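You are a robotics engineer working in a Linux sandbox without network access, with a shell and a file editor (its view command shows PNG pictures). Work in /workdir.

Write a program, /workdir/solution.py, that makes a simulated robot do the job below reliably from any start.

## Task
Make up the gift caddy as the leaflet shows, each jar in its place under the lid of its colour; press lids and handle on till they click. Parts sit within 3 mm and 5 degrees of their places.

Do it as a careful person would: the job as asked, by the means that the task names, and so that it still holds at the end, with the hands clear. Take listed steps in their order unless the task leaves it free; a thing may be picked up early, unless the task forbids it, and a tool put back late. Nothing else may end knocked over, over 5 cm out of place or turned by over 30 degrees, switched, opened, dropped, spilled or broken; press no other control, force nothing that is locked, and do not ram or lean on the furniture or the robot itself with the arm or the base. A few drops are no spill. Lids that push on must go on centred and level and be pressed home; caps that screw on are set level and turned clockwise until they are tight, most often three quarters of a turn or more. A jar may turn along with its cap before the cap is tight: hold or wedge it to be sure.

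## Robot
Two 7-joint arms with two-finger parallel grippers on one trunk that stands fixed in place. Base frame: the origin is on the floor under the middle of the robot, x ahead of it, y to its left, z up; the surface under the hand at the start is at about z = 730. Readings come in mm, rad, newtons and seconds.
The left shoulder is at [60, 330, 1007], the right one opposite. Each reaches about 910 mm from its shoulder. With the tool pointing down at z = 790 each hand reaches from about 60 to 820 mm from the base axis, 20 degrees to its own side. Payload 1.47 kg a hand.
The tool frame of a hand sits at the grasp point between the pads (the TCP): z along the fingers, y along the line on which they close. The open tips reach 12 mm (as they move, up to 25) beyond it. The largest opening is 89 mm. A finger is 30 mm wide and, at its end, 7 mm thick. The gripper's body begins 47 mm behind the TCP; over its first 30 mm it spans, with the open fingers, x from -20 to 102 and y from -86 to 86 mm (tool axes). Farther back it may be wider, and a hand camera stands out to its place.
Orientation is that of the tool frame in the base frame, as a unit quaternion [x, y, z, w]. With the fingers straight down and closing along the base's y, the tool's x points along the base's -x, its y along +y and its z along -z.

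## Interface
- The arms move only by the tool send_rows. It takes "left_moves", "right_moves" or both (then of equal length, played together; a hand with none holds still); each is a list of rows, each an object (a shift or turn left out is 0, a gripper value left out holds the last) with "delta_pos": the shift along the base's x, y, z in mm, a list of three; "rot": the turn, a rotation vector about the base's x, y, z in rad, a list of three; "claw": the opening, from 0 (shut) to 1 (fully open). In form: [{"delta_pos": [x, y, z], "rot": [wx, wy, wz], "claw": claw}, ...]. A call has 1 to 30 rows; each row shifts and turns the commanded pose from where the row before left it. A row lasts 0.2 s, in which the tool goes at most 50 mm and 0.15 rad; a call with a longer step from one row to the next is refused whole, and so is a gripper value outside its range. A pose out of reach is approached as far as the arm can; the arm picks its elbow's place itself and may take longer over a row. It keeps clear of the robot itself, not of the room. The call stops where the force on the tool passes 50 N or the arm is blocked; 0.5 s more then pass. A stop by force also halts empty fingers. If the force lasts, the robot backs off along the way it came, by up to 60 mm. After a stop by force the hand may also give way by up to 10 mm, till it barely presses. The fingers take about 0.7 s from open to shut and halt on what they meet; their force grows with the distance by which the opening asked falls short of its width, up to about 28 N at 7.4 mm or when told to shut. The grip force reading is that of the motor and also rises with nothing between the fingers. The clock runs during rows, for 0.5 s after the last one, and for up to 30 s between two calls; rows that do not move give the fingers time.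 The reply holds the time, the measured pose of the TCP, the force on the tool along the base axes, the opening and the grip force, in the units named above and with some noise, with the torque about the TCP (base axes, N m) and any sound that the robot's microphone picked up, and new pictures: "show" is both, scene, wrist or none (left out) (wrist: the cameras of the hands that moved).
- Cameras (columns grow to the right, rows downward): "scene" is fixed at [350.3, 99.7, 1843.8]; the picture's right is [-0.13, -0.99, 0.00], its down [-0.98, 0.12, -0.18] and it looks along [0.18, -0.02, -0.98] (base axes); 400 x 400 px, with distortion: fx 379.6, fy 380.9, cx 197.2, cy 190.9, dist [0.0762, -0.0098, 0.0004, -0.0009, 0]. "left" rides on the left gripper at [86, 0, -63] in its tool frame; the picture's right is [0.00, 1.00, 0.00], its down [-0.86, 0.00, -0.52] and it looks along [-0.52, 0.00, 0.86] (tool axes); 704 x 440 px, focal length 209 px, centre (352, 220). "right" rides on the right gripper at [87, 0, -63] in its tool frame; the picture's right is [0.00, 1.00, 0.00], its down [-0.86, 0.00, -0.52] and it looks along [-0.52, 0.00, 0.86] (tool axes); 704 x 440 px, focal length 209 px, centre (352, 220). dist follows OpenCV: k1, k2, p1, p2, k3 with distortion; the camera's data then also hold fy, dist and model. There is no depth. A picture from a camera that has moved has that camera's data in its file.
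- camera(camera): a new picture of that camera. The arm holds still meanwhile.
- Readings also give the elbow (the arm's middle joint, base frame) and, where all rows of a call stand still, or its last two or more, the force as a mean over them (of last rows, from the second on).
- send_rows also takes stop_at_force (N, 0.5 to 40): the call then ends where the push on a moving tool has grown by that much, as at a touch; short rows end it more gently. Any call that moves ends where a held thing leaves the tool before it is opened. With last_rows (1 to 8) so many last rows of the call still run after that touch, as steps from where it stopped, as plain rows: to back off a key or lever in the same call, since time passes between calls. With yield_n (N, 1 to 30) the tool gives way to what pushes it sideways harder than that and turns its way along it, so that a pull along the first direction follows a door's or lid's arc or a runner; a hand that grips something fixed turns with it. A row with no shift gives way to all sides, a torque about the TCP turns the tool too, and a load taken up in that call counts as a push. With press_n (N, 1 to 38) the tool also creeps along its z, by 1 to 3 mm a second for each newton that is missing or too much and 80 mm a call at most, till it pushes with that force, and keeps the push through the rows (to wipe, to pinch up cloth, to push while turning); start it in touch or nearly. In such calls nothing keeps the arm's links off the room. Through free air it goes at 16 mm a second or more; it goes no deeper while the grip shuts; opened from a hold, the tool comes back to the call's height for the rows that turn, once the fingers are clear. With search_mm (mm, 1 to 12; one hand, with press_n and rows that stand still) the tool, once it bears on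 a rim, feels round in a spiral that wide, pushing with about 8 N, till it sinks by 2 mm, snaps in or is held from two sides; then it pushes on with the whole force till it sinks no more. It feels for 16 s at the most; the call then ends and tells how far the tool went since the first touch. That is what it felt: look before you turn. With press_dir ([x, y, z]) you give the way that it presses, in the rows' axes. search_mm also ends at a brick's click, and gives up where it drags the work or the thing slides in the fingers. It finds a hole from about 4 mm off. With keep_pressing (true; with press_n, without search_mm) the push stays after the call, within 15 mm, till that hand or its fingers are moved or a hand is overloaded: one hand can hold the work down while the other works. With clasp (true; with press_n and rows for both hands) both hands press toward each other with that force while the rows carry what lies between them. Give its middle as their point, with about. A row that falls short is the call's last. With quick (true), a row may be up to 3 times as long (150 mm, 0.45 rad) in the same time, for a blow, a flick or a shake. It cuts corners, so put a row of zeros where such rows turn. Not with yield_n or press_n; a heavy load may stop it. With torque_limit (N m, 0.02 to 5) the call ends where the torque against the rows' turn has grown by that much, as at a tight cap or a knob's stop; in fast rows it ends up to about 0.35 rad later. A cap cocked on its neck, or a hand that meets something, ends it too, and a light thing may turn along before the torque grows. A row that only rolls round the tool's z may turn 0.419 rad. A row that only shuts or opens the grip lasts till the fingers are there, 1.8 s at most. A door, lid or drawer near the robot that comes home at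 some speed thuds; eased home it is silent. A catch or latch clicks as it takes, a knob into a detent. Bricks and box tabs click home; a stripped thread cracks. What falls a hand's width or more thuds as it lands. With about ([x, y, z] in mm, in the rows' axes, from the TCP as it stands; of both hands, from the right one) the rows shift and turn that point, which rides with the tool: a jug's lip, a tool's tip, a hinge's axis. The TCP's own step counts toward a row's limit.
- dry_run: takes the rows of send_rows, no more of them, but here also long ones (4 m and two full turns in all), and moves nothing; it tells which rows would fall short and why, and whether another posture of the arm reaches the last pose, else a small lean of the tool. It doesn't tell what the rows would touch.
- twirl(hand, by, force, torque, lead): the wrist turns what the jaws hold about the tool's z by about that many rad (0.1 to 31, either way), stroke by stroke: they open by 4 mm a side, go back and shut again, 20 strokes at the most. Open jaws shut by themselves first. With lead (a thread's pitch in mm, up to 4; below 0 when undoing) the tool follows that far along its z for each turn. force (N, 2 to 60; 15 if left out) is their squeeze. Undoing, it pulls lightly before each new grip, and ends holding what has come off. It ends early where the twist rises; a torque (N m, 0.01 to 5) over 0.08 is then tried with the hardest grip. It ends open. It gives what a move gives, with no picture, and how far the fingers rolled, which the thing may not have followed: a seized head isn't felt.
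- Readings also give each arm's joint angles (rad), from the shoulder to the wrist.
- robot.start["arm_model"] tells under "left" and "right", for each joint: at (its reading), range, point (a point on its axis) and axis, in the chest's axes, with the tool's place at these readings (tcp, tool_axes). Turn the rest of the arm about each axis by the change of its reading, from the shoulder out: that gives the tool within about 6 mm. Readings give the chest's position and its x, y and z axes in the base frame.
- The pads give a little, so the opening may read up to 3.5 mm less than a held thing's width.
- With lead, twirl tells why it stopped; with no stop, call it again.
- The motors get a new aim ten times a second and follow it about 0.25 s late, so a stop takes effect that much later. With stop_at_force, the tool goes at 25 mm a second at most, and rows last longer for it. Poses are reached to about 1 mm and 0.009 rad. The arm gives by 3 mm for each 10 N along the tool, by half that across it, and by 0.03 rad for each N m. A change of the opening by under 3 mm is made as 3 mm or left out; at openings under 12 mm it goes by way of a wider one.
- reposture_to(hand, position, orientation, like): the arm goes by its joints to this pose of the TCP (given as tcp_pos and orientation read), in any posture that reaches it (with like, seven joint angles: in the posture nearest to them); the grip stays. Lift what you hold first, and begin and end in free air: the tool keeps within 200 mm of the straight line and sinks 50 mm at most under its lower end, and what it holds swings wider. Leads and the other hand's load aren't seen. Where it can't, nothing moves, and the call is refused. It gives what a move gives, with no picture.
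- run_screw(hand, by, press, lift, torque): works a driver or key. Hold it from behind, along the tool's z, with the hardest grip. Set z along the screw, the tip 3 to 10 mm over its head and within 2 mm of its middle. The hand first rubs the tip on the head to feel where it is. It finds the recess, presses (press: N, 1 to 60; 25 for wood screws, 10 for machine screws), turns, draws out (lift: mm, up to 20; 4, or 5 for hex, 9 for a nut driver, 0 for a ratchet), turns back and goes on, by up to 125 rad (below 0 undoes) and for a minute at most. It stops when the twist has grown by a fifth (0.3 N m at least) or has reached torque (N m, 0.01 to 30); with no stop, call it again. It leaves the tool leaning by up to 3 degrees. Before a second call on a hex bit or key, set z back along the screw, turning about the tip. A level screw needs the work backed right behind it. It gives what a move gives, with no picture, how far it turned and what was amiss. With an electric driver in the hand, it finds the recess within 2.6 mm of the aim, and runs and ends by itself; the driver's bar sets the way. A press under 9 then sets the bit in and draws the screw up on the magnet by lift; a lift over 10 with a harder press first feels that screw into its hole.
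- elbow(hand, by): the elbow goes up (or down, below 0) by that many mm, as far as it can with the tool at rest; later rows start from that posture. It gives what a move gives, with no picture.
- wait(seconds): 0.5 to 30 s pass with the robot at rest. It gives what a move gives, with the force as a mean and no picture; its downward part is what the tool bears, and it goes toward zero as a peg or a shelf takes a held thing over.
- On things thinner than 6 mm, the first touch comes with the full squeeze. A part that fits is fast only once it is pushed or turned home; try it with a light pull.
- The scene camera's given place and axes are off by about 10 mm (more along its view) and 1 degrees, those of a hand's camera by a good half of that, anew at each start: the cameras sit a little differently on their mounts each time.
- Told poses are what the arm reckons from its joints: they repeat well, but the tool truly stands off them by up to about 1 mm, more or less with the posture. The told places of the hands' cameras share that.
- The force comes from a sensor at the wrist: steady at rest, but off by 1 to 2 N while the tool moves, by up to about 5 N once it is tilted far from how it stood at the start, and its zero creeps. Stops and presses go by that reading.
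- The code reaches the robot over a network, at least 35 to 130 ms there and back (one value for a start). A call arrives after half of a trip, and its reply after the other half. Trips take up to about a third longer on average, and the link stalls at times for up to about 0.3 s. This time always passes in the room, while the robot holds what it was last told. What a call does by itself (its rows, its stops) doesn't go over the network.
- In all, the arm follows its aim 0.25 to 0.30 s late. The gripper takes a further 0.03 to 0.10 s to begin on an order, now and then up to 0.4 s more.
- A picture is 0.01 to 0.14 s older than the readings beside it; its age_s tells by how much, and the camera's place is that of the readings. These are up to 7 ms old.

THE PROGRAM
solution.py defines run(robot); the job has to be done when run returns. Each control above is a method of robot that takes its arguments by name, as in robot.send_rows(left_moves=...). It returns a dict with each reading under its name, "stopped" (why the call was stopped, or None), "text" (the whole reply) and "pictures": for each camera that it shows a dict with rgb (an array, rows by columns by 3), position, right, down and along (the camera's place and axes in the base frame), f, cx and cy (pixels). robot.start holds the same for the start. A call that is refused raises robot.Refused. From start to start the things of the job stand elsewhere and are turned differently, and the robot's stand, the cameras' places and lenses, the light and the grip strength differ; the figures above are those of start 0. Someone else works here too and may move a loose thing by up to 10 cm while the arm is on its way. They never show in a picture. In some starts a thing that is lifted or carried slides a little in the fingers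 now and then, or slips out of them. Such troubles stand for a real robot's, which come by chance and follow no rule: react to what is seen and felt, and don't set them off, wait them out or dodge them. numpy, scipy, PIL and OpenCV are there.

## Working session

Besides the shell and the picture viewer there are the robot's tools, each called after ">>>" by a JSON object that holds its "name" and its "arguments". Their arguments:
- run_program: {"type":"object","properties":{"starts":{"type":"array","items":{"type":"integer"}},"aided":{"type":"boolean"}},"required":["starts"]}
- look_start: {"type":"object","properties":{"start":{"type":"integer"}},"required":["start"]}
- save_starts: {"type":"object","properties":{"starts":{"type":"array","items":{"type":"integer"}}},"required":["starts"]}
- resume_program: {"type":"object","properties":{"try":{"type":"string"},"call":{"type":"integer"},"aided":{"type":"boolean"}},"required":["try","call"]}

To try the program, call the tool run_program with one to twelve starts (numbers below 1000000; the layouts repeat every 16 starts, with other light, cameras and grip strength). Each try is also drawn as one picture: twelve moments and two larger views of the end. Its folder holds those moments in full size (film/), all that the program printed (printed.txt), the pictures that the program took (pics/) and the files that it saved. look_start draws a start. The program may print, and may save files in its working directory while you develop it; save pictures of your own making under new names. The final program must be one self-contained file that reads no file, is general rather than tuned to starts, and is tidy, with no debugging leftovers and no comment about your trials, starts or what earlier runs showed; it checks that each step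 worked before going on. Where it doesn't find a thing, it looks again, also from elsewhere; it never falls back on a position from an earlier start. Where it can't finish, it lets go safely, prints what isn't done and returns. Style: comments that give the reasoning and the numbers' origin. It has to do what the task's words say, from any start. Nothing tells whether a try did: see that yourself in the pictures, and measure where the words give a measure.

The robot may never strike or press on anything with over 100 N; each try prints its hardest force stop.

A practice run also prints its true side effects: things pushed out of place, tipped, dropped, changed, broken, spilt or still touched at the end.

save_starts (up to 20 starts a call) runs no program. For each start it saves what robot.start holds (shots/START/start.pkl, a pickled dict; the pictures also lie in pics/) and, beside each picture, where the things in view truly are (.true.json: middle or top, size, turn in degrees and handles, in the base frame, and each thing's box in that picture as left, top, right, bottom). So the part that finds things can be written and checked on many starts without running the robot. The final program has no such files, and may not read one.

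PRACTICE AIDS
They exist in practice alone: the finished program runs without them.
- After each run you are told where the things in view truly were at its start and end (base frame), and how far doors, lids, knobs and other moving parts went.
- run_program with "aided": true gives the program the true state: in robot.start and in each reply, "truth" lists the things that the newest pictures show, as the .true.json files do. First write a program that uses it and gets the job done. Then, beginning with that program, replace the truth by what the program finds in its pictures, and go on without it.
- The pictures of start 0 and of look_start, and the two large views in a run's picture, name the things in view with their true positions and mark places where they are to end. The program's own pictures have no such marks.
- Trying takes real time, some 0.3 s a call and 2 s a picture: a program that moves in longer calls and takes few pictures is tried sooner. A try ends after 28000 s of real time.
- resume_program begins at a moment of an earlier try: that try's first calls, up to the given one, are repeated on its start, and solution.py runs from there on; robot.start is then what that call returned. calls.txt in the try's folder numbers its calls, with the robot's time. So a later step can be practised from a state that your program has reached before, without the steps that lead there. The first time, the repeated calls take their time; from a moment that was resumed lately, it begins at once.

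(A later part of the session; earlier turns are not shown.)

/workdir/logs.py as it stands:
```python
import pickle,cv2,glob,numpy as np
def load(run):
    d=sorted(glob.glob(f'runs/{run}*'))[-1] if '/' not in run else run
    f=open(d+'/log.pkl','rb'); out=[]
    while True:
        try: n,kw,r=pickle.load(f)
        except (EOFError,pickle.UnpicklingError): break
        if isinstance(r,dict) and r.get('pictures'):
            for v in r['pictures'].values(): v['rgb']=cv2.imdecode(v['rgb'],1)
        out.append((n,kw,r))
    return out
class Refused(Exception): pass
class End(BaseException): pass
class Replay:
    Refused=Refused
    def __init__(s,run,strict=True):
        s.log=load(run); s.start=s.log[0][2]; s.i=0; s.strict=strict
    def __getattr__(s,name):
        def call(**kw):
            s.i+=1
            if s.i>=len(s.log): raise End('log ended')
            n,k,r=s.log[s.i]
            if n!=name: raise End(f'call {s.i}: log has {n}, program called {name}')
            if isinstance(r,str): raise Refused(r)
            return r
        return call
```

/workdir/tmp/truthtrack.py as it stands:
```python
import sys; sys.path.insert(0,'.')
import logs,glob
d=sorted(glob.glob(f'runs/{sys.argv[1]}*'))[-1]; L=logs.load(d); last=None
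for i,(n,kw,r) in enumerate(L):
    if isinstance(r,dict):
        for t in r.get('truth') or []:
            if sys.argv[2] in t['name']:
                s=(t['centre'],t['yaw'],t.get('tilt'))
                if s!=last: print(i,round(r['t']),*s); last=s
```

>>> {"name": "run_program", "arguments": {"starts": [16,18,19,23,28,30], "aided": true}}

```text
start 16: the program ran to its end; ended at 612 s after 267 calls; force stops 0; side effects: none; picture: runs/027_start16/film.png
truly, at the start (base frame, mm): gift caddy middle [716.0, 80.0, 753.0], turned -90.0 degrees; long divider middle [590.0, 80.0, 754.0], turned -90.0 degrees; short divider middle [510.0, 80.0, 754.0], turned -90.0 degrees; short divider middle [550.0, 80.0, 754.0], turned -90.0 degrees; red cracker jar middle [742.0, 268.0, 765.0], turned 173.0 degrees; yellow cracker jar middle [538.0, 293.0, 765.0], turned -156.0 degrees; green cracker jar middle [659.0, 391.0, 765.0], turned 43.0 degrees; pink cracker jar middle [633.0, 262.0, 765.0], turned 178.0 degrees; blue cracker jar middle [431.0, 234.0, 765.0], turned -166.0 degrees; orange cracker jar middle [491.0, 425.0, 765.0], turned -156.0 degrees; gift card middle [810.0, 325.0, 768.0], turned -90.0 degrees; red jar lid middle [449.0, -240.0, 737.0], turned -152.0 degrees; yellow jar lid middle [844.0, -209.0, 737.0], turned 31.0 degrees; green jar lid middle [594.0, -104.0, 737.0], turned -96.0 degrees; pink jar lid middle [408.0, -28.0, 737.0], turned 45.0 degrees; blue jar lid middle [723.0, -121.0, 737.0], turned -73.0 degrees
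truly, at the end (base frame, mm): gift caddy middle [713.0, 83.0, 753.0], turned -91.0 degrees; long divider middle [717.0, 82.0, 756.0], turned -91.0 degrees; short divider middle [717.0, 47.0, 756.0], turned 180.0 degrees; short divider middle [718.0, 118.0, 756.0], turned -1.0 degrees; red cracker jar middle [742.0, 267.0, 765.0], turned 172.0 degrees; yellow cracker jar middle [538.0, 293.0, 765.0], turned -156.0 degrees; green cracker jar middle [659.0, 391.0, 765.0], turned 43.0 degrees; pink cracker jar middle [633.0, 262.0, 765.0], turned 178.0 degrees; blue cracker jar middle [431.0, 234.0, 765.0], turned -166.0 degrees; orange cracker jar middle [491.0, 425.0, 765.0], turned -156.0 degrees; gift card middle [814.0, 272.0, 745.0], turned -58.0 degrees; red jar lid middle [445.0, -239.0, 737.0], turned -144.0 degrees; yellow jar lid middle [844.0, -209.0, 737.0], turned 31.0 degrees; green jar lid middle [594.0, -104.0, 737.0], turned -96.0 degrees; pink jar lid middle [408.0, -28.0, 737.0], turned 45.0 degrees; blue jar lid middle [723.0, -121.0, 737.0], turned -73.0 degrees
267 t612 cpu 107

start 18: the program ran to its end; ended at 1210 s after 390 calls; force stops 0; side effects: none; picture: runs/027_start18/film.png
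truly, at the start (base frame, mm): gift caddy middle [728.0, 65.0, 753.0], turned 77.0 degrees; long divider middle [590.0, 30.0, 754.0], turned -90.0 degrees; short divider middle [510.0, 30.0, 754.0], turned -90.0 degrees; short divider middle [550.0, 30.0, 754.0], turned -90.0 degrees; red cracker jar middle [443.0, 281.0, 765.0], turned 153.0 degrees; yellow cracker jar middle [681.0, 279.0, 765.0], turned 38.0 degrees; green cracker jar middle [388.0, 385.0, 765.0], turned 70.0 degrees; pink cracker jar middle [383.0, 114.0, 765.0], turned 168.0 degrees; blue cracker jar middle [567.0, 217.0, 765.0], turned 82.0 degrees; orange cracker jar middle [567.0, 388.0, 765.0], turned 28.0 degrees; gift card middle [810.0, 275.0, 768.0], turned -90.0 degrees; red jar lid middle [620.0, -411.0, 737.0], turned -90.0 degrees; yellow jar lid middle [348.0, -103.0, 737.0], turned -143.0 degrees; green jar lid middle [724.0, -396.0, 737.0], turned -96.0 degrees; pink jar lid middle [840.0, -275.0, 737.0], turned -7.0 degrees; blue jar lid middle [801.0, -164.0, 737.0], turned 121.0 degrees
truly, at the end (base frame, mm): gift caddy middle [752.0, 7.0, 753.0], turned -99.0 degrees; long divider middle [704.0, 64.0, 782.0], turned 82.0 degrees; short divider middle [509.0, 29.0, 754.0], turned -90.0 degrees; short divider middle [616.0, 47.0, 743.0], turned -63.0 degrees; red cracker jar middle [443.0, 281.0, 765.0], turned 153.0 degrees; yellow cracker jar middle [681.0, 279.0, 765.0], turned 38.0 degrees; green cracker jar middle [388.0, 385.0, 765.0], turned 70.0 degrees; pink cracker jar middle [383.0, 114.0, 765.0], turned 168.0 degrees; blue cracker jar middle [567.0, 217.0, 765.0], turned 82.0 degrees; orange cracker jar middle [567.0, 388.0, 765.0], turned 28.0 degrees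; gift card middle [782.0, 288.0, 746.0], turned -101.0 degrees; red jar lid middle [620.0, -411.0, 737.0], turned -90.0 degrees; yellow jar lid middle [348.0, -103.0, 737.0], turned -143.0 degrees; green jar lid middle [724.0, -396.0, 737.0], turned -96.0 degrees; pink jar lid middle [840.0, -275.0, 737.0], turned -7.0 degrees; blue jar lid middle [580.0, -116.0, 737.0], turned 103.0 degrees
390 t1209 cpu 476

start 19: the program ran to its end; ended at 788 s after 311 calls; force stops 0; side effects: caddy handle on the floor; picture: runs/027_start19/film.png
truly, at the start (base frame, mm): gift caddy middle [713.0, 96.0, 753.0], turned -91.0 degrees; long divider middle [590.0, 80.0, 754.0], turned -90.0 degrees; short divider middle [510.0, 80.0, 754.0], turned -90.0 degrees; short divider middle [550.0, 80.0, 754.0], turned -90.0 degrees; red cracker jar middle [891.0, 326.0, 765.0], turned 104.0 degrees; yellow cracker jar middle [447.0, 117.0, 765.0], turned -30.0 degrees; green cracker jar middle [578.0, 252.0, 765.0], turned -165.0 degrees; pink cracker jar middle [475.0, 241.0, 765.0], turned -175.0 degrees; blue cracker jar middle [713.0, 400.0, 765.0], turned -92.0 degrees; orange cracker jar middle [486.0, 381.0, 765.0], turned -46.0 degrees; gift card middle [810.0, 325.0, 768.0], turned -90.0 degrees; red jar lid middle [353.0, -148.0, 737.0], turned 5.0 degrees; yellow jar lid middle [455.0, -99.0, 737.0], turned -161.0 degrees; green jar lid middle [428.0, 24.0, 737.0], turned -127.0 degrees; pink jar lid middle [640.0, -353.0, 737.0], turned -21.0 degrees; blue jar lid middle [614.0, -119.0, 737.0], turned -86.0 degrees
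truly, at the end (base frame, mm): gift caddy middle [710.0, 96.0, 753.0], turned -91.0 degrees; long divider middle [634.0, 87.0, 770.0], turned -91.0 degrees; short divider middle [714.0, 61.0, 756.0], turned 179.0 degrees; short divider middle [715.0, 132.0, 756.0], turned -1.0 degrees; red cracker jar middle [891.0, 326.0, 765.0], turned 104.0 degrees; yellow cracker jar middle [447.0, 117.0, 765.0], turned -30.0 degrees; green cracker jar middle [578.0, 252.0, 765.0], turned -165.0 degrees; pink cracker jar middle [475.0, 241.0, 765.0], turned -175.0 degrees; blue cracker jar middle [713.0, 400.0, 765.0], turned -92.0 degrees; orange cracker jar middle [486.0, 381.0, 765.0], turned -46.0 degrees; gift card middle [779.0, 317.0, 745.0], turned -82.0 degrees; red jar lid middle [353.0, -148.0, 737.0], turned 5.0 degrees; yellow jar lid middle [455.0, -99.0, 737.0], turned -161.0 degrees; green jar lid middle [444.0, 24.0, 737.0], turned -133.0 degrees; pink jar lid middle [432.0, -210.0, 737.0], turned 87.0 degrees; blue jar lid middle [614.0, -119.0, 737.0], turned -86.0 degrees
311 t788 cpu 167

start 23: the program ran to its end; ended at 1198 s after 511 calls; force stops 0; side effects: none; picture: runs/027_start23/film.png
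truly, at the start (base frame, mm): gift caddy middle [700.0, 83.0, 753.0], turned -96.0 degrees; long divider middle [590.0, 80.0, 754.0], turned -90.0 degrees; short divider middle [510.0, 80.0, 754.0], turned -90.0 degrees; short divider middle [550.0, 80.0, 754.0], turned -90.0 degrees; red cracker jar middle [864.0, 458.0, 765.0], turned 160.0 degrees; yellow cracker jar middle [541.0, 260.0, 765.0], turned -174.0 degrees; green cracker jar middle [680.0, 339.0, 765.0], turned -125.0 degrees; pink cracker jar middle [400.0, 126.0, 765.0], turned 169.0 degrees; blue cracker jar middle [571.0, 351.0, 765.0], turned -151.0 degrees; orange cracker jar middle [454.0, 290.0, 765.0], turned 171.0 degrees; gift card middle [810.0, 325.0, 768.0], turned -90.0 degrees; red jar lid middle [399.0, -79.0, 737.0], turned -95.0 degrees; yellow jar lid middle [457.0, -198.0, 737.0], turned 22.0 degrees; green jar lid middle [505.0, -98.0, 737.0], turned 51.0 degrees; pink jar lid middle [806.0, -129.0, 737.0], turned 115.0 degrees; blue jar lid middle [716.0, -106.0, 737.0], turned -94.0 degrees
truly, at the end (base frame, mm): gift caddy middle [702.0, 94.0, 754.0], turned -97.0 degrees; long divider middle [678.0, 78.0, 761.0], turned -108.0 degrees; short divider middle [510.0, 76.0, 754.0], turned -90.0 degrees; short divider middle [697.0, 112.0, 762.0], turned 168.0 degrees; red cracker jar middle [864.0, 458.0, 765.0], turned 160.0 degrees; yellow cracker jar middle [541.0, 260.0, 765.0], turned -174.0 degrees; green cracker jar middle [680.0, 339.0, 765.0], turned -125.0 degrees; pink cracker jar middle [400.0, 126.0, 765.0], turned 169.0 degrees; blue cracker jar middle [571.0, 351.0, 765.0], turned -151.0 degrees; orange cracker jar middle [454.0, 290.0, 765.0], turned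 171.0 degrees; gift card middle [753.0, 248.0, 731.0], turned -26.0 degrees; red jar lid middle [399.0, -79.0, 737.0], turned -95.0 degrees; yellow jar lid middle [429.0, 31.0, 737.0], turned 22.0 degrees; green jar lid middle [505.0, -98.0, 737.0], turned 51.0 degrees; pink jar lid middle [806.0, -129.0, 737.0], turned 115.0 degrees; blue jar lid middle [716.0, -106.0, 737.0], turned -94.0 degrees
511 t1198 cpu 262

start 28: the program ran to its end; ended at 582 s after 264 calls; force stops 0; side effects: none; picture: runs/027_start28/film.png
truly, at the start (base frame, mm): gift caddy middle [733.0, 85.0, 753.0], turned -96.0 degrees; long divider middle [590.0, 80.0, 754.0], turned -90.0 degrees; short divider middle [510.0, 80.0, 754.0], turned -90.0 degrees; short divider middle [550.0, 80.0, 754.0], turned -90.0 degrees; red cracker jar middle [712.0, 303.0, 765.0], turned -167.0 degrees; yellow cracker jar middle [450.0, 312.0, 765.0], turned -145.0 degrees; green cracker jar middle [784.0, 411.0, 765.0], turned 126.0 degrees; pink cracker jar middle [530.0, 210.0, 765.0], turned 67.0 degrees; blue cracker jar middle [574.0, 298.0, 765.0], turned -85.0 degrees; orange cracker jar middle [621.0, 405.0, 765.0], turned -119.0 degrees; gift card middle [810.0, 325.0, 768.0], turned -90.0 degrees; red jar lid middle [372.0, 31.0, 737.0], turned 52.0 degrees; yellow jar lid middle [737.0, -133.0, 737.0], turned 112.0 degrees; green jar lid middle [563.0, -89.0, 737.0], turned -108.0 degrees; pink jar lid middle [433.0, -116.0, 737.0], turned -53.0 degrees; blue jar lid middle [645.0, -146.0, 737.0], turned -91.0 degrees
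truly, at the end (base frame, mm): gift caddy middle [731.0, 88.0, 753.0], turned -96.0 degrees; long divider middle [736.0, 87.0, 756.0], turned -96.0 degrees; short divider middle [732.0, 52.0, 756.0], turned -6.0 degrees; short divider middle [740.0, 123.0, 756.0], turned 174.0 degrees; red cracker jar middle [712.0, 303.0, 765.0], turned -167.0 degrees; yellow cracker jar middle [450.0, 312.0, 765.0], turned -145.0 degrees; green cracker jar middle [784.0, 411.0, 765.0], turned 126.0 degrees; pink cracker jar middle [530.0, 210.0, 765.0], turned 67.0 degrees; blue cracker jar middle [574.0, 298.0, 765.0], turned -85.0 degrees; orange cracker jar middle [621.0, 405.0, 765.0], turned -119.0 degrees; gift card middle [656.0, 95.0, 768.0], turned -96.0 degrees; red jar lid middle [372.0, 31.0, 737.0], turned 52.0 degrees; yellow jar lid middle [737.0, -133.0, 737.0], turned 112.0 degrees; green jar lid middle [563.0, -89.0, 737.0], turned -108.0 degrees; pink jar lid middle [433.0, -116.0, 737.0], turned -53.0 degrees; blue jar lid middle [645.0, -146.0, 737.0], turned -91.0 degrees
264 t582 cpu 79

start 30: the program ran to its end; ended at 924 s after 385 calls; force stops 1, the hardest at 50 N; side effects: none; picture: runs/027_start30/film.png
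truly, at the start (base frame, mm): gift caddy middle [733.0, 122.0, 753.0], turned -105.0 degrees; long divider middle [590.0, 80.0, 754.0], turned -90.0 degrees; short divider middle [510.0, 80.0, 754.0], turned -90.0 degrees; short divider middle [550.0, 80.0, 754.0], turned -90.0 degrees; red cracker jar middle [573.0, 292.0, 765.0], turned 87.0 degrees; yellow cracker jar middle [536.0, 431.0, 765.0], turned -161.0 degrees; green cracker jar middle [754.0, 421.0, 765.0], turned 136.0 degrees; pink cracker jar middle [411.0, 224.0, 765.0], turned 113.0 degrees; blue cracker jar middle [656.0, 367.0, 765.0], turned 68.0 degrees; orange cracker jar middle [445.0, 325.0, 765.0], turned 159.0 degrees; gift card middle [810.0, 325.0, 768.0], turned -90.0 degrees; red jar lid middle [396.0, -126.0, 737.0], turned -172.0 degrees; yellow jar lid middle [721.0, -210.0, 737.0], turned -84.0 degrees; green jar lid middle [426.0, 43.0, 737.0], turned 0.0 degrees; pink jar lid middle [781.0, -111.0, 737.0], turned -133.0 degrees; blue jar lid middle [885.0, -198.0, 737.0], turned -55.0 degrees
truly, at the end (base frame, mm): gift caddy middle [730.0, 122.0, 753.0], turned -105.0 degrees; long divider middle [461.0, -27.0, 732.0], turned 139.0 degrees; short divider middle [725.0, 86.0, 756.0], turned -14.0 degrees; short divider middle [743.0, 155.0, 756.0], turned -15.0 degrees; red cracker jar middle [573.0, 292.0, 765.0], turned 87.0 degrees; yellow cracker jar middle [536.0, 431.0, 765.0], turned -161.0 degrees; green cracker jar middle [754.0, 421.0, 765.0], turned 136.0 degrees; pink cracker jar middle [411.0, 224.0, 765.0], turned 113.0 degrees; blue cracker jar middle [656.0, 367.0, 765.0], turned 68.0 degrees; orange cracker jar middle [445.0, 325.0, 765.0], turned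 159.0 degrees; gift card middle [783.0, 293.0, 746.0], turned -86.0 degrees; red jar lid middle [396.0, -126.0, 737.0], turned -172.0 degrees; yellow jar lid middle [431.0, -239.0, 737.0], turned -84.0 degrees; green jar lid middle [438.0, 60.0, 737.0], turned -2.0 degrees; pink jar lid middle [558.0, -25.0, 737.0], turned 98.0 degrees; blue jar lid middle [885.0, -198.0, 737.0], turned -55.0 degrees
385 t924 cpu 189
```

```bash
cd /workdir && python tl.py 027
```

```text
027_start16 
  42:SLIP long divider; F1(590,79)
  80:SLIP first short divider; F7(566,64)
  120:SLIP second short divider; F89(508,80)
  174:SLIP card; F0(776,155)ERR117; 190:card moved; F0(893,172)ERR100; 203:no hand can take card to its place; FAIL!
  212:SLIP handle; F95(562,-198) | 267 t612 cpu 107
027_start18 
  69:SLIP long divider; F91(562,71); F0(756,4); 134:caddy moved; 135:long divider can't be brought to its place; 136:long divider can't be brought to its place; 137:long divider can't be brought to its place; 138:long divider can't be brought to its place; 139:long divider can't be brought to its place; 140:long divider can't be brought to its place; 141:long divider can't be brought to its place; 142:long divider can't be brought to its place; FAIL!
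  158:SLIP first short divider; F90(598,36); 180:left hand has no clear way; 181:left hand has no clear way; 182:left hand has no clear way; 183:left hand has no clear way; 184:left hand has no clear way; 185:left hand has no clear way; 186:left hand has no clear way; 187:left hand has no clear way; 188:left hand has no clear way; FAIL!; 190:left hand has no clear way; 191:left hand has no clear way; 192:left hand has no clear way; 193:left hand has no clear way; 194:left hand has no clear way; 195:left hand has no clear way; 196:left hand has no clear way; 197:left hand has no clear way; 198:left hand has no clear way; 199:left hand has no clear way; FAIL!
  210:SLIP card; F0(881,-91)ERR380; 223:aside blue l; 235:no hand can take card to its place; FAIL!
  244:SLIP handle; F88(641,-283); 259:drag; F89(615,-326); 296:left hand didn't get there: stopped (right hand): held thing left tool; commanded pose is now measured one; 307:right hand has no clear way; 319:right hand has no clear way; 329:right hand has no clear way; 341:right hand has no clear way; 353:right hand has no clear way; 365:right hand has no clear way; 377:right hand has no clear way; 389:right hand has no clear way; FAIL! | 390 t1209 cpu 476
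027_start19 
  42:SLIP long divider; F86(676,-405)ERR512; 90:aside pink l; 102:no hand can set long divider upright; FAIL!
  111:SLIP first short divider; F7(553,80)
  155:SLIP second short divider; F48(550,71); 170:drag; F32(551,70)
  197:SLIP second short divider; F91(549,78)
  252:SLIP card; F0(1079,537)ERR300; 261:no hand can take card to its place; FAIL!
  270:SLIP handle; F0(660,-290); 285:REFUSED repo; 285:right hand has no clear way; 288:REFUSED repo; 288:right hand has no clear way; 291:REFUSED repo; 291:right hand has no clear way; 294:REFUSED repo; 294:right hand has no clear way; 297:REFUSED repo; 297:right hand has no clear way; 300:REFUSED repo; 300:right hand has no clear way; 301:handle can't be brought to its place; 302:handle can't be brought to its place; 303:handle can't be brought to its place; FAIL! | 311 t788 cpu 167
027_start23 
  42:SLIP long divider; F94(675,-446)ERR493; 88:no hand can set long divider upright; FAIL!
  97:SLIP first short divider; F89(566,67); 134:first short divider doesn't go into its slot; 140:first short divider doesn't go into its slot; 147:first short divider doesn't go into its slot; 154:first short divider doesn't go into its slot; 160:first short divider doesn't go into its slot; 167:first short divider doesn't go into its slot; 173:first short divider doesn't go into its slot; 179:first short divider doesn't go into its slot; 186:first short divider doesn't go into its slot; FAIL!
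  200:SLIP second short divider; F90(646,41)ERR31; 263:fingers missed second short divider; 269:fingers missed second short divider; 275:fingers missed second short divider; 281:fingers missed second short divider; 287:fingers missed second short divider; 293:fingers missed second short divider; 299:fingers missed second short divider; 305:fingers missed second short divider; 311:fingers missed second short divider; FAIL!
  320:SLIP card; F0(737,-16)ERR262; 339:card moved; F0(907,181)ERR156; 379:no hand can take card to its place; FAIL!
  390:SLIP handle; F89(636,-238); 407:aside yellow; 418:aside orange; 429:drag; F90(597,-218); 488:handle doesn't go into its sockets | 511 t1198 cpu 262
027_start28 
  41:SLIP long divider; F1(591,80)
  79:SLIP first short divider; F89(578,82)
  139:SLIP second short divider; F88(507,81)
  193:SLIP card; F0(812,319)
  230:SLIP handle; F0(660,-290) | 264 t582 cpu 79
027_start30 
  42:SLIP long divider; F118(596,78); 68:stopped in row 7 (left hand): the arm was blocked; the commande; 69:stopped in row 4 (left hand): the arm was blocked; the commande; 69:left hand didn't get there: stopped in row 4 (left hand): arm was blocked; commanded pose is now measured one; 74:right hand didn't get there: stopped (right hand): held thing left tool; commanded pose is now measured one; 86:long divider moved; F91(440,-59); 110:fingers missed long divider; 116:fingers missed long divider; 118:long divider moved; F91(452,-37); 131:stopped in row 1 (left hand): the force on the tool passed its ; 133:fingers missed long divider; 139:fingers missed long divider; 143:long divider moved; FAIL!
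  152:SLIP first short divider; F90(565,104)
  213:SLIP second short divider; F0(515,75)
  250:SLIP card; F0(905,209)ERR122; 263:no hand can take card to its place; FAIL!; 267:REFUSED repo
  274:SLIP handle; F90(765,-179); 289:aside orange; 299:aside pink l; 304:pink lid moved; F180(558,-25); 317:aside yellow; 327:drag; F87(476,66) | 385 t924 cpu 189
```

```bash
cd /workdir && cat tmp/look.py; for s in 19 23; do awk '$1>=38 && $1<=50' runs/027_start$s/dbg.txt | cut -c1-150 | head -30; python tmp/truthtrack.py 027_start$s 'long div' | head -4; done
```

```text
import sys; sys.path.insert(0,'.')
from dv import *
# look.py RUN PART KEY CALL...: crops round the true thing
run,part,key=sys.argv[1],int(sys.argv[2]),sys.argv[3]; J,L=job_at(run,part); ims=[]
calls=[]
for a in sys.argv[4:]:
    lo,hi=(a.split('-')*2)[:2]; calls+=[i for i in range(int(lo),int(hi)+1) if isinstance(L[i][2],dict) and L[i][2].get('pictures')]
for i in calls:
    v=view_at(J,L,i); t=[t for t in L[i][2]['truth'] if key in t['name']]
    if t: c=np.array(t[0]['centre']); print(i,{k:t[0][k] for k in t[0] if k not in('name','box','handles')})
    q=v.project([c])[0]; h=int(110*209/np.linalg.norm(c-v.eye)); x,y=np.clip(q,h,(704-h,440-h)).astype(int)
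    ims.append(cv2.resize((255*(v.rgb[y-h:y+h,x-h:x+h]/255.)**.75).astype(np.uint8),(400,400),interpolation=cv2.INTER_CUBIC))
grid(ims,min(4,len(ims)))
 39    93   gripped 4.0 [-0.7  0.  -0.3] [ 0.2  0.1  0.3]
 42    97    DROPPED long divider 4 28.9
 42    97 TROUBLE the long divider slipped out of the fingers
 42    97 find again long divider
0 0 [590.0, 80.0, 754.0] -90.0 0
40 94 [590.0, 80.0, 769.0] -90.0 0
41 96 [637.0, 87.0, 770.0] -91.0 0
140 376 [635.0, 87.0, 770.0] -91.0 0
 39    92   gripped 4.0 [ 0.1  0.   0.2] [-0.1 -0.2  0.2]
 42    97    DROPPED long divider 5 28.8
 42    97 TROUBLE the long divider slipped out of the fingers
 42    97 find again long divider
 49   113   scores [ 655.1   71.   800. ] [ 100.  100.   99.   98.   98.   95.]
 49   113   candidate long divider [ 654.9   71.3  798.3] [-0.  -0.2 -1. ] 0.83  ERR [ 1.7  0.1  0.7]
 49   113   candidate long divider [ 654.6   63.   759.2] [ 0.   0.2  1. ] 0.88  ERR [ 1.7  0.2  0.7]
 49   113   candidate long divider [ 654.9   71.4  798.3] [-0.  -0.2 -1. ] 0.83  ERR [ 1.7  0.1  0.7]
 49   113   candidate long divider [ 654.6   63.   759.2] [ 0.   0.2  1. ] 0.88  ERR [ 1.7  0.3  0.7]
 49   113   candidate long divider [ 654.9   71.8  798.2] [-0.  -0.2 -1. ] 0.84  ERR [ 1.8  0.5  0.6]
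 49   113   candidate long divider [ 654.6   63.   759.1] [ 0.   0.2  1. ] 0.88  ERR [ 1.7  0.3  0.7]
 49   113   candidate long divider [ 654.9   71.6  798.2] [-0.  -0.2 -1. ] 0.83  ERR [ 1.7  0.3  0.7]
 49   113   candidate long divider [ 654.6   63.1  759.1] [ 0.   0.2  1. ] 0.89  ERR [ 1.8  0.4  0.7]
 49   113   candidate long divider [ 654.9   71.5  798.3] [-0.  -0.2 -1. ] 0.84  ERR [ 1.7  0.2  0.7]
 49   113   candidate long divider [ 654.6   63.   759.2] [ 0.   0.2  1. ] 0.88  ERR [ 1.7  0.3  0.7]
 49   113   scores [ 836.4  277.   837.3] [ 100.   99.   98.   96.   95.   93.]
 49   113   scores [ 517.4  293.9  936.1] [ 100.   81.   26.   11.   11.   11.]
 49   113   candidate long divider [ 911.4  157.4  882.1] [-0.1  0.6 -0.8] 0.0  ERR [ 257.4  102.4   88.1]
 49   113   candidate long divider [ 909.3  181.4  850.1] [ 0.1 -0.6  0.8] 0.0  ERR [ 257.4  102.4   88.1]
 49   113   merits long divider []
0 0 [590.0, 80.0, 754.0] -90.0 0
40 94 [590.0, 80.0, 768.0] -90.0 0
41 96 [653.0, 67.0, 778.0] -93.0 12
134 350 [652.0, 68.0, 778.0] -93.0 12
```

```bash
cd /workdir && cat src/62_reading.py src/60_search.py; cat mkcases.py t_find.py
```

```text
# ---------------------------------------------------------------- reading the pictures

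# For each colour, with the table taken as white: its hue in degrees (red 0, green 120), how far that
# may be off, and the saturation that sets it apart from the wood. The dividers' pale wood has a hue
# of 36, more where it is overexposed; the caddy's dark wood has 26.
COLOURS = dict(red=(1, 20, 0.4), orange=(23, 20, 0.6), yellow=(50, 20, 0.55), green=(124, 20, 0.2),
               blue=(-140, 20, 0.2), pink=(-28, 20, 0.2), pale=(48, 17, 0.13))


def white_of(views):
    """The colour of the table, which is mostly bare, in the view where it is least shaded."""
    spots = np.array(list(itertools.product(range(330, 850, 20), range(-450, 450, 20), [TABLE])))
    return max((np.median(lookup(view.smooth, view.project(spots[view.shows(spots)])), axis=0) for view in views), key=sum)


def tint_at(paint, T, views, solids):
    """The prevailing tint of a thing's paint at T; a patch counts only in the views that see it,
    and not just edge-on."""
    points, facing = carry(T, paint[:, :3]), unit(paint[:, 3:]) @ T[:3, :3].T
    tints = np.concatenate([view.tints(points)[view.shows(points, solids) & ((unit(view.eye - points) * facing).sum(axis=1) > 0.2)]
                            for view in views])
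    return np.median(tints.real) + 1j * np.median(tints.imag) if len(tints) else 0j


def mismatch(found, colour):
    """Below 1 if a tint passes for that colour; a nearly grey one passes for none."""
    hue, slack, _ = COLOURS[colour]
    return abs(wrapped(np.degrees(np.angle(found)) - hue)) / slack + 4 * (abs(found) < 0.14)


class Silhouette:
    """Tells where a thing of one colour lies, however it has fallen: where its paint covers the most
    pixels of that colour in the views, and the fewest others that no known solid accounts for."""

    def __init__(self, paint, colour, views, solids):
        self.middle = paint[:, :3].mean(axis=0)
        self.rng, self.views, self.maps = np.random.default_rng(0), views, []
        self.paint = self.rng.permutation(paint - (*self.middle, 0, 0, 0)).astype(np.float32)
        for view in views:
            tints = tint(cv2.GaussianBlur(view.smooth, (0, 0), 0.6) / view.white)
            has = (mismatch(tints, colour) < 1) & (np.abs(tints) > COLOURS[colour][2])
            self.maps.append(np.dstack([has * view.clear, ~has, view.depths(solids) * view.clear]))

    def discount(self, points):
        """The colour won't count where it may be that of another thing, given by its points."""
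        for view, layers in zip(self.views, self.maps):
            own = np.ones(layers.shape[:2], np.float32)
            cv2.fillConvexPoly(own, cv2.convexHull(view.project(points).clip(-2000, 2000).astype(np.int32)), 0)
            layers[..., 0] *= cv2.erode(own, None)

    def covers(self, places, turns, blur=0.5, patches=None):
        """The score of each pose of the thing's middle. On blurred pictures a thin thing would drown
        in its surroundings, so these count the less against it."""
        points, facing = (self.paint[:patches, i:i + 3] @ turns.as_matrix().swapaxes(1, 2) for i in (0, 3))
        places[:, 2] = np.maximum(places[:, 2], TABLE - points[..., 2].min(axis=1))
        points, total = points + places[:, None], 0
        for view, layers in zip(self.views, self.maps):
            layers = np.dstack([cv2.GaussianBlur(layers[..., :2], (0, 0), blur), layers[..., 2]])
            pro, contra, depths = lookup(layers, view.project(points)).transpose(2, 0, 1)
            sight = view.eye - points
            far = np.linalg.norm(sight, axis=2)
            votes = pro - contra / (1 + blur) * (far < depths + 3)
            total += (votes * (facing * sight).sum(axis=2).clip(0) / far ** 3).sum(axis=1)
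        return total

    def score(self, T):
        return self.covers(carry(T, [self.middle]), Rotation.from_matrix([T[:3, :3]]))[0]

    def search(self, low, high):
        """The best poses over a part of the table. Random poses climb by random steps, at first on
        blurred pictures and with few patches; the steps shrink, and the worse poses drop out."""
        spots = self.rng.uniform((*low, TABLE), (*high, TABLE + 100), (int(np.prod(np.subtract(high, low))), 3))
        likely = sum(lookup(layers[..., 0], view.project(spots)) for view, layers in zip(self.views, self.maps))
        places, turns = spots[np.argsort(-likely)[:4000]], Rotation.random(4000, self.rng)
        keep, levers = np.argsort(-self.covers(places, turns, 5, 80)), self.paint[:, :3].std(axis=0) @ (1 - np.eye(3))
        for count, reach in zip(np.geomspace(120, 6, 24).astype(int), np.geomspace(20, 2, 24)):
            tries = np.repeat(keep[:count], 32)
            # Each pose also competes as it is.
            steps = self.rng.normal(size=(len(tries), 6)) * reach * self.rng.random((len(tries), 6)) ** 2
            steps[::32] = 0
            turns = turns[tries]
            places, turns = places[tries] + turns.apply(steps[:, :3]), turns * Rotation.from_rotvec(steps[:, 3:] / levers)
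            scores = self.covers(places, turns, reach / 4, 9000 // count).reshape(count, -1)
            keep = (32 * np.arange(count) + scores.argmax(axis=1))[np.argsort(-scores.max(axis=1))]
        return [pose(places[i] - turns[i].apply(self.middle), turns[i].as_matrix()) for i in keep]


def pocket_sign(T, views):
    """Above 0 if the caddy at T has its pocket on its -x side, where it breaks the even look of
    the wall's foot (by 30 % and more; shadows alone make 10 %). 0 if that side is not in view."""
    spots = carry(T, list(itertools.product((-79, -82.5, -85), (-80, -60, 60, 80, -25, -8, 8, 25), [20])))
    changes = []
    for view in views:
        if view.shows(spots, CADDY.at(T)).all():
            beside, pocket = lookup(view.smooth, view.project(spots)).reshape(3, 2, 4, 3).mean(axis=2).swapaxes(0, 1)
            changes.append(np.linalg.norm(pocket - beside) / np.linalg.norm(beside) - 0.2)
    return np.median(changes) if changes else 0.0


def print_sign(T, views):
    """Above 0 if the card at T has its print on its -y face: the brightness then varies by over
    10 %, on the plain face by under 5 %. 0 if that face is not in view."""
    spots = carry(T, list(itertools.product(range(-28, 29, 2), [-2], range(22, 62, 2))))
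    greys = [lookup(view.smooth, view.project(spots)).sum(axis=1) for view in views
             if unit(spots[0] - view.eye) @ T[:3, 1] > 0.25 and view.shows(spots).all()]
    return np.median([grey.std() / grey.mean() - 0.07 for grey in greys]) if greys else 0.0


def notch_sign(shape, T, views):
    """The higher, the better the views bear out a divider with its notches where T has them."""
    return fit(shape, T, views, dict(x=0.5))[1]


def foot_sign(T, views):
    """The higher, the likelier a lying jar has its foot where T has it. The crackers colour that
    place from every side; as far from the label the other way, some view sees only the table."""
    spots = carry(T, list(itertools.product(range(-14, 15, 4), range(-14, 15, 4), (8, 11, 14))))
    return min((np.abs(view.tints(spots)).mean() for view in views if view.shows(spots).all()), default=0.08)


def hollow_sign(T, views):
    """Above 0 if a lid has its open side where T has it. A view into that side shows the inner
    wall darker by 30 % and more, while the top is even to within 10 %."""
    votes = 0.0
    for view in views:
        facing = unit(view.eye - carry(T, LID_HEIGHT / 2 * UP)) @ T[:3, 2]
        spots = carry(T, [(radius * c, radius * s, LID_HEIGHT * (facing > 0)) for c, s in ring(40) for radius in (12, 19, 23)])
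        if abs(facing) > 0.35 and view.shows(spots).all():
            grey = lookup(view.smooth, view.project(spots)).max(axis=1)
            votes += np.sign(facing) * np.clip(np.percentile(grey, 8) / np.median(grey) - 0.84, -0.1, 0.15)
    return votes


def find_leaflet(points, views, near):
    """The leaflet's pose: the steep plane that holds most of the room's points around `near`."""
    points = points[(points[:, 2] > TABLE + 35) & (np.linalg.norm(points[:, :2] - near[:2], axis=1) < 380)]
    a, b, c = points[np.random.default_rng(0).integers(len(points), size=(3, 400))]
    normals = unit(np.cross(b - a, c - a))
    close = np.abs(normals @ points.T - (normals * a).sum(axis=1, keepdims=True)) < 4
    steep = np.linalg.norm(normals[:, :2], axis=1) > 0.7
    points = points[close[np.argmax(close.sum(axis=1) * steep)]]
    middle = points.mean(axis=0)
    back = np.linalg.svd(points - middle, full_matrices=False)[2][2]
    back = back * np.sign(back[0])
    across = unit(np.cross(back, UP))
    rising = np.cross(across, back)
    foot = middle - rising * (middle[2] - TABLE) / rising[2]
    foot = foot + across * np.mean(np.percentile((points - foot) @ across, (2, 98)))
    return fit(LEAFLET, pose(foot, np.c_[across, back, rising]), views, dict(x=70))[0]


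def find_wall(plan):
    """The wall, which stands just beyond the long straight edge of the table on the left."""
    along_x = plan.edges(TABLE).real.mean(axis=1) * (plan.places[:, 0, 1] > 400)
    edge = plan.places[np.argmax(along_x), 0, 1] if along_x.max() > 0.25 else plan.places[-1, 0, 1]
    return box((-500, 1500), (edge + 18, edge + 300), (0, 2000))


class Clutter:
    """Whatever else lies on the table: the places where no view sees the bare top though no known
    thing hides it. It serves as a solid of a finger's length in height."""

    T, reach, TOP = pose(), np.inf, TABLE + 45

    def __init__(self, plan, known):
        bare = np.zeros(plan.size[::-1], bool)
        for view in plan.views:
            colours, weight = plan.laid(view, TABLE)
            colours = colours / view.white
            bare |= (weight > 0.05) & (np.abs(tint(colours)) < 0.15) & (colours.max(axis=2) > 0.33)
        spots = np.c_[plan.places[~bare], np.full((~bare).sum(), TABLE + 2)]
        hidden = ~np.any([view.shows(spots, known) for view in plan.views], axis=0)
        bare[~bare] = hidden | (np.min([solid.distance(spots) for solid in known], axis=0) < 8)
        bare = cv2.morphologyEx(bare.astype(np.uint8), cv2.MORPH_CLOSE, np.ones((3, 3)))
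        self.corner, self.room = plan.corner, cv2.distanceTransform(bare, cv2.DIST_L2, 5) * plan.CELL

    def distance(self, points):
        return np.hypot(lookup(self.room, (points[:, :2] - self.corner) / Plan.CELL), np.maximum(points[:, 2] - self.TOP, 0))


# ---------------------------------------------------------------- searching the table

class Plan:
    """A part of the table as if seen from straight above. Each view is laid onto a level plane;
    only the edges that truly lie at that plane's height fall on each other in all of them."""

    CELL = 2.0

    def __init__(self, views, low, high):
        self.views, self.corner = views, np.array(low, float)
        self.size = tuple(int(n) for n in (np.array(high) - low) / self.CELL)
        self.places = np.dstack(np.meshgrid(*[np.arange(n) for n in self.size])) * self.CELL + self.corner
        self.edges = functools.cache(self.edges)

    def laid(self, view, z):
        """The view's colours on the plane, and how sharply it sees each cell (0: not at all)."""
        lens = np.array([[view.focal, 0, view.centre[0]], [0, view.focal, view.centre[1]], [0, 0, 1]])
        cells = np.array([[self.CELL, 0, self.corner[0]], [0, self.CELL, self.corner[1]], [0, 0, z], [0, 0, 1]])
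        warp = lens @ inverse(view.camera)[:3] @ cells
        colours, clear = (cv2.warpPerspective(image, warp, self.size, flags=cv2.INTER_LINEAR | cv2.WARP_INVERSE_MAP)
                          for image in (view.smooth, view.clear))
        height, aside = view.eye[2] - z, self.places - view.eye[:2]
        ahead = aside @ view.camera[:2, 2] > height * view.camera[2, 2]
        # The solid angle under which the camera sees a cell, scaled to 1 for 300 mm straight below.
        angle = 300 ** 2 * max(height, 0) / ((aside ** 2).sum(axis=2) + height ** 2) ** 1.5
        return colours, (clear * ahead * angle).astype(np.float32)

    def edges(self, z):
        """For each cell a complex number: its size tells how clear an edge lies there at this
        height, its angle is twice the edge's direction, so that dark and light sides count alike."""
        total, weights = 0, 0.05
        for view in self.views:
            colours, weight = self.laid(view, z)
            dx, dy = (cv2.Sobel(colours, -1, *order, scale=1 / 8) for order in ((1, 0), (0, 1)))
            doubled = ((dy - 1j * dx) ** 2).sum(axis=2)
            strength = np.sqrt(np.abs(doubled)) / (np.linalg.norm(colours, axis=2) + 60)
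            total = total + weight * doubled / (np.abs(doubled) + 1e-6) * strength / (strength + FAINT_EDGE)
            weights = weights + weight
        return total / weights

    def places_for(self, shape, base, levels, yaws, count):
        """The likeliest poses of a shape that stands at height base, judged by its level edges at
        the given heights above that; each height counts alike."""
        rows = [shape.edges[(np.abs(shape.edges[:, 2] - level) < 1) & (np.abs(shape.edges[:, 5]) < 0.7)] for level in levels]
        padded = [fft.next_fast_len(n + 80) for n in self.size[::-1]]
        fields = [fft.fft2(self.edges(base + level), padded) for level in levels]
        scores = []
        for yaw in yaws:
            spectrum = 0
            for field, edges in zip(fields, rows):
                ways = (edges[:, 3] + 1j * edges[:, 4]) * np.exp(1j * np.radians(yaw))
                points = (edges[:, 0] + 1j * edges[:, 1]) * np.exp(1j * np.radians(yaw)) + 1j * ways * edges[:, 6]
                stencil = np.zeros(padded, np.complex64)
                cells = [np.rint(part / self.CELL).astype(int) for part in (points.imag, points.real)]
                np.add.at(stencil, tuple(cells), ways ** 2 / len(edges) / len(levels))
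                spectrum = spectrum + field * np.conj(fft.fft2(stencil))
            scores.append(fft.ifft2(spectrum).real[:self.size[1], :self.size[0]].astype(np.float32))
        best, turn = np.max(scores, axis=0), np.argmax(scores, axis=0)
        peaks = np.argwhere((best == cv2.dilate(best, np.ones((13, 13)))) & (best > 0.03))
        peaks = sorted(map(tuple, peaks), key=lambda cell: -best[cell])[:count]
        return [standing(*self.places[cell], base, yaws[turn[cell]]) for cell in peaks]
from finds import *
import sys,os
for run,part,n,e,name in searches(*sys.argv[1:]):
    f=f'tmp/cases/{run}_{e:03d}.pkl'
    if os.path.exists(f): continue
    try:
        if globals().get('key')!=(run,part): J0,L=job_at(run,part); key=(run,part)
        J,own=J0,[J0.caddy]+J0.parts; th=next(t for t in own if t.name==name); V=views_of(J,L,n,e); tr=truth_of(L,e,th)
    except Exception as x: print('skip',run,n,repr(x)[:60]); continue
    if not tr or not V: print('no truth',run,n,name); continue
    st=lib._state(J); st['start']=dict(J.robot.start,pictures={h: dict(position=[0,0,0],right=X,down=Y,along=UP) for h in('left','right')})
    for i,t in enumerate(own):
        u=truth_of(L,e,t) if t in J.jars+J.lids and t is not th and not t.parent else None
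        if u and not u[0].get('tilt') and np.linalg.norm(t.pose[:2,3]-u[0]['centre'][:2])>12 and (t in J.lids or abs(u[0]['centre'][2]-765)<3): st['things'][i]=(None,standing(*u[0]['centre'][:2],TABLE))
    looked=np.mean([v.eye+v.camera[:3,2]*(TABLE+20-v.eye[2])/v.camera[2,2] for v in V[:3]],axis=0)
    plain=lambda S:[(s.T,s.half,s.is_round) for s in S]
    pickle.dump(dict(st=st,k=own.index(th),truth=tr,looked=looked,views=[(dict(rgb=cv2.imencode('.png',v.rgb)[1],f=v.focal,cx=v.centre[0]+.5,cy=v.centre[1]+.5),v.camera,plain(v.blind),v.white) for v in V]),open(f,'wb'))
"""t_find.py PATTERN [-v] [-d] [-0|-1] [kind]: the finder on saved searches"""
from dv import *
import sys,time
def load(f):
    c=pickle.load(open(f,'rb')); r=R(); r.start=c['st']['start']; J=Job(r); lib._restore(J,c['st']); th=([J.caddy]+J.parts)[c['k']]; th.origin=th.pose
    V=[View(dict(p,rgb=cv2.imdecode(p['rgb'],1)),cam,[Solid(*b) for b in bl],w) for p,cam,bl,w in c['views']]
    return J,V,th,c
def middle(th,T): k=th.name.split()[-1]; return carry(T,(-4*(k=='caddy'),0,dict(caddy=23,divider=20,jar=35,lid=7,card=34,handle=72)[k]))
if __name__=='__main__':
  A=sys.argv[1:]; lib.dbg=lambda *a,**k: print('     ',*a) if '-v' in A else None
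  F=sorted(sum((glob.glob(f'tmp/cases/*{p}*') for p in A if p[0].isdigit() or p[0]=='_'),[])); ims=[]; kinds=[a for a in A if a.isalpha()]; good=0
  for f in F[('-1' in A)::1+('-0' in A or '-1' in A)]:
    J,V,th,c=load(f)
    if kinds and th.name.split()[-1] not in kinds: continue
    t=time.time(); plan=Plan(V,c['looked'][:2]-250,c['looked'][:2]+250); [j.__setattr__('done',bool(j.parent)) for j in J.jars]; m=0
    for m,T in J.locate(th,plan): th.lay(T)
    mid=middle(th,th.pose)
    tr=min(c['truth'],key=lambda t:np.linalg.norm(mid-t['centre'])); e=np.linalg.norm(mid-tr['centre']); dt=tilt_of(th.pose)-tr.get('tilt',tilt_of(th.pose))
    bad=not m or e>5 or abs(dt)>8; good+=not bad
    if bad or '-a' in A or m<0.5: print(f[10:-4].replace('start',''),th.name,tuple(map(int,tr['centre'])),tr.get('tilt'),f'm {float(m):.2f} e {e:.0f} tilt {tilt_of(th.pose):.0f} {time.time()-t:.0f}s','BAD'*int(bad),int(np.linalg.norm((mid-c['looked'])[:2])),flush=True)
    if '-d' in A: ims+=[draw(v,[(th.kind.shape,th.pose)],size=300,pad=40) for v in (V*3)[:3]]
  print('good',good)
  if ims: grid(ims,6 if len(ims)>3 else 3)
```

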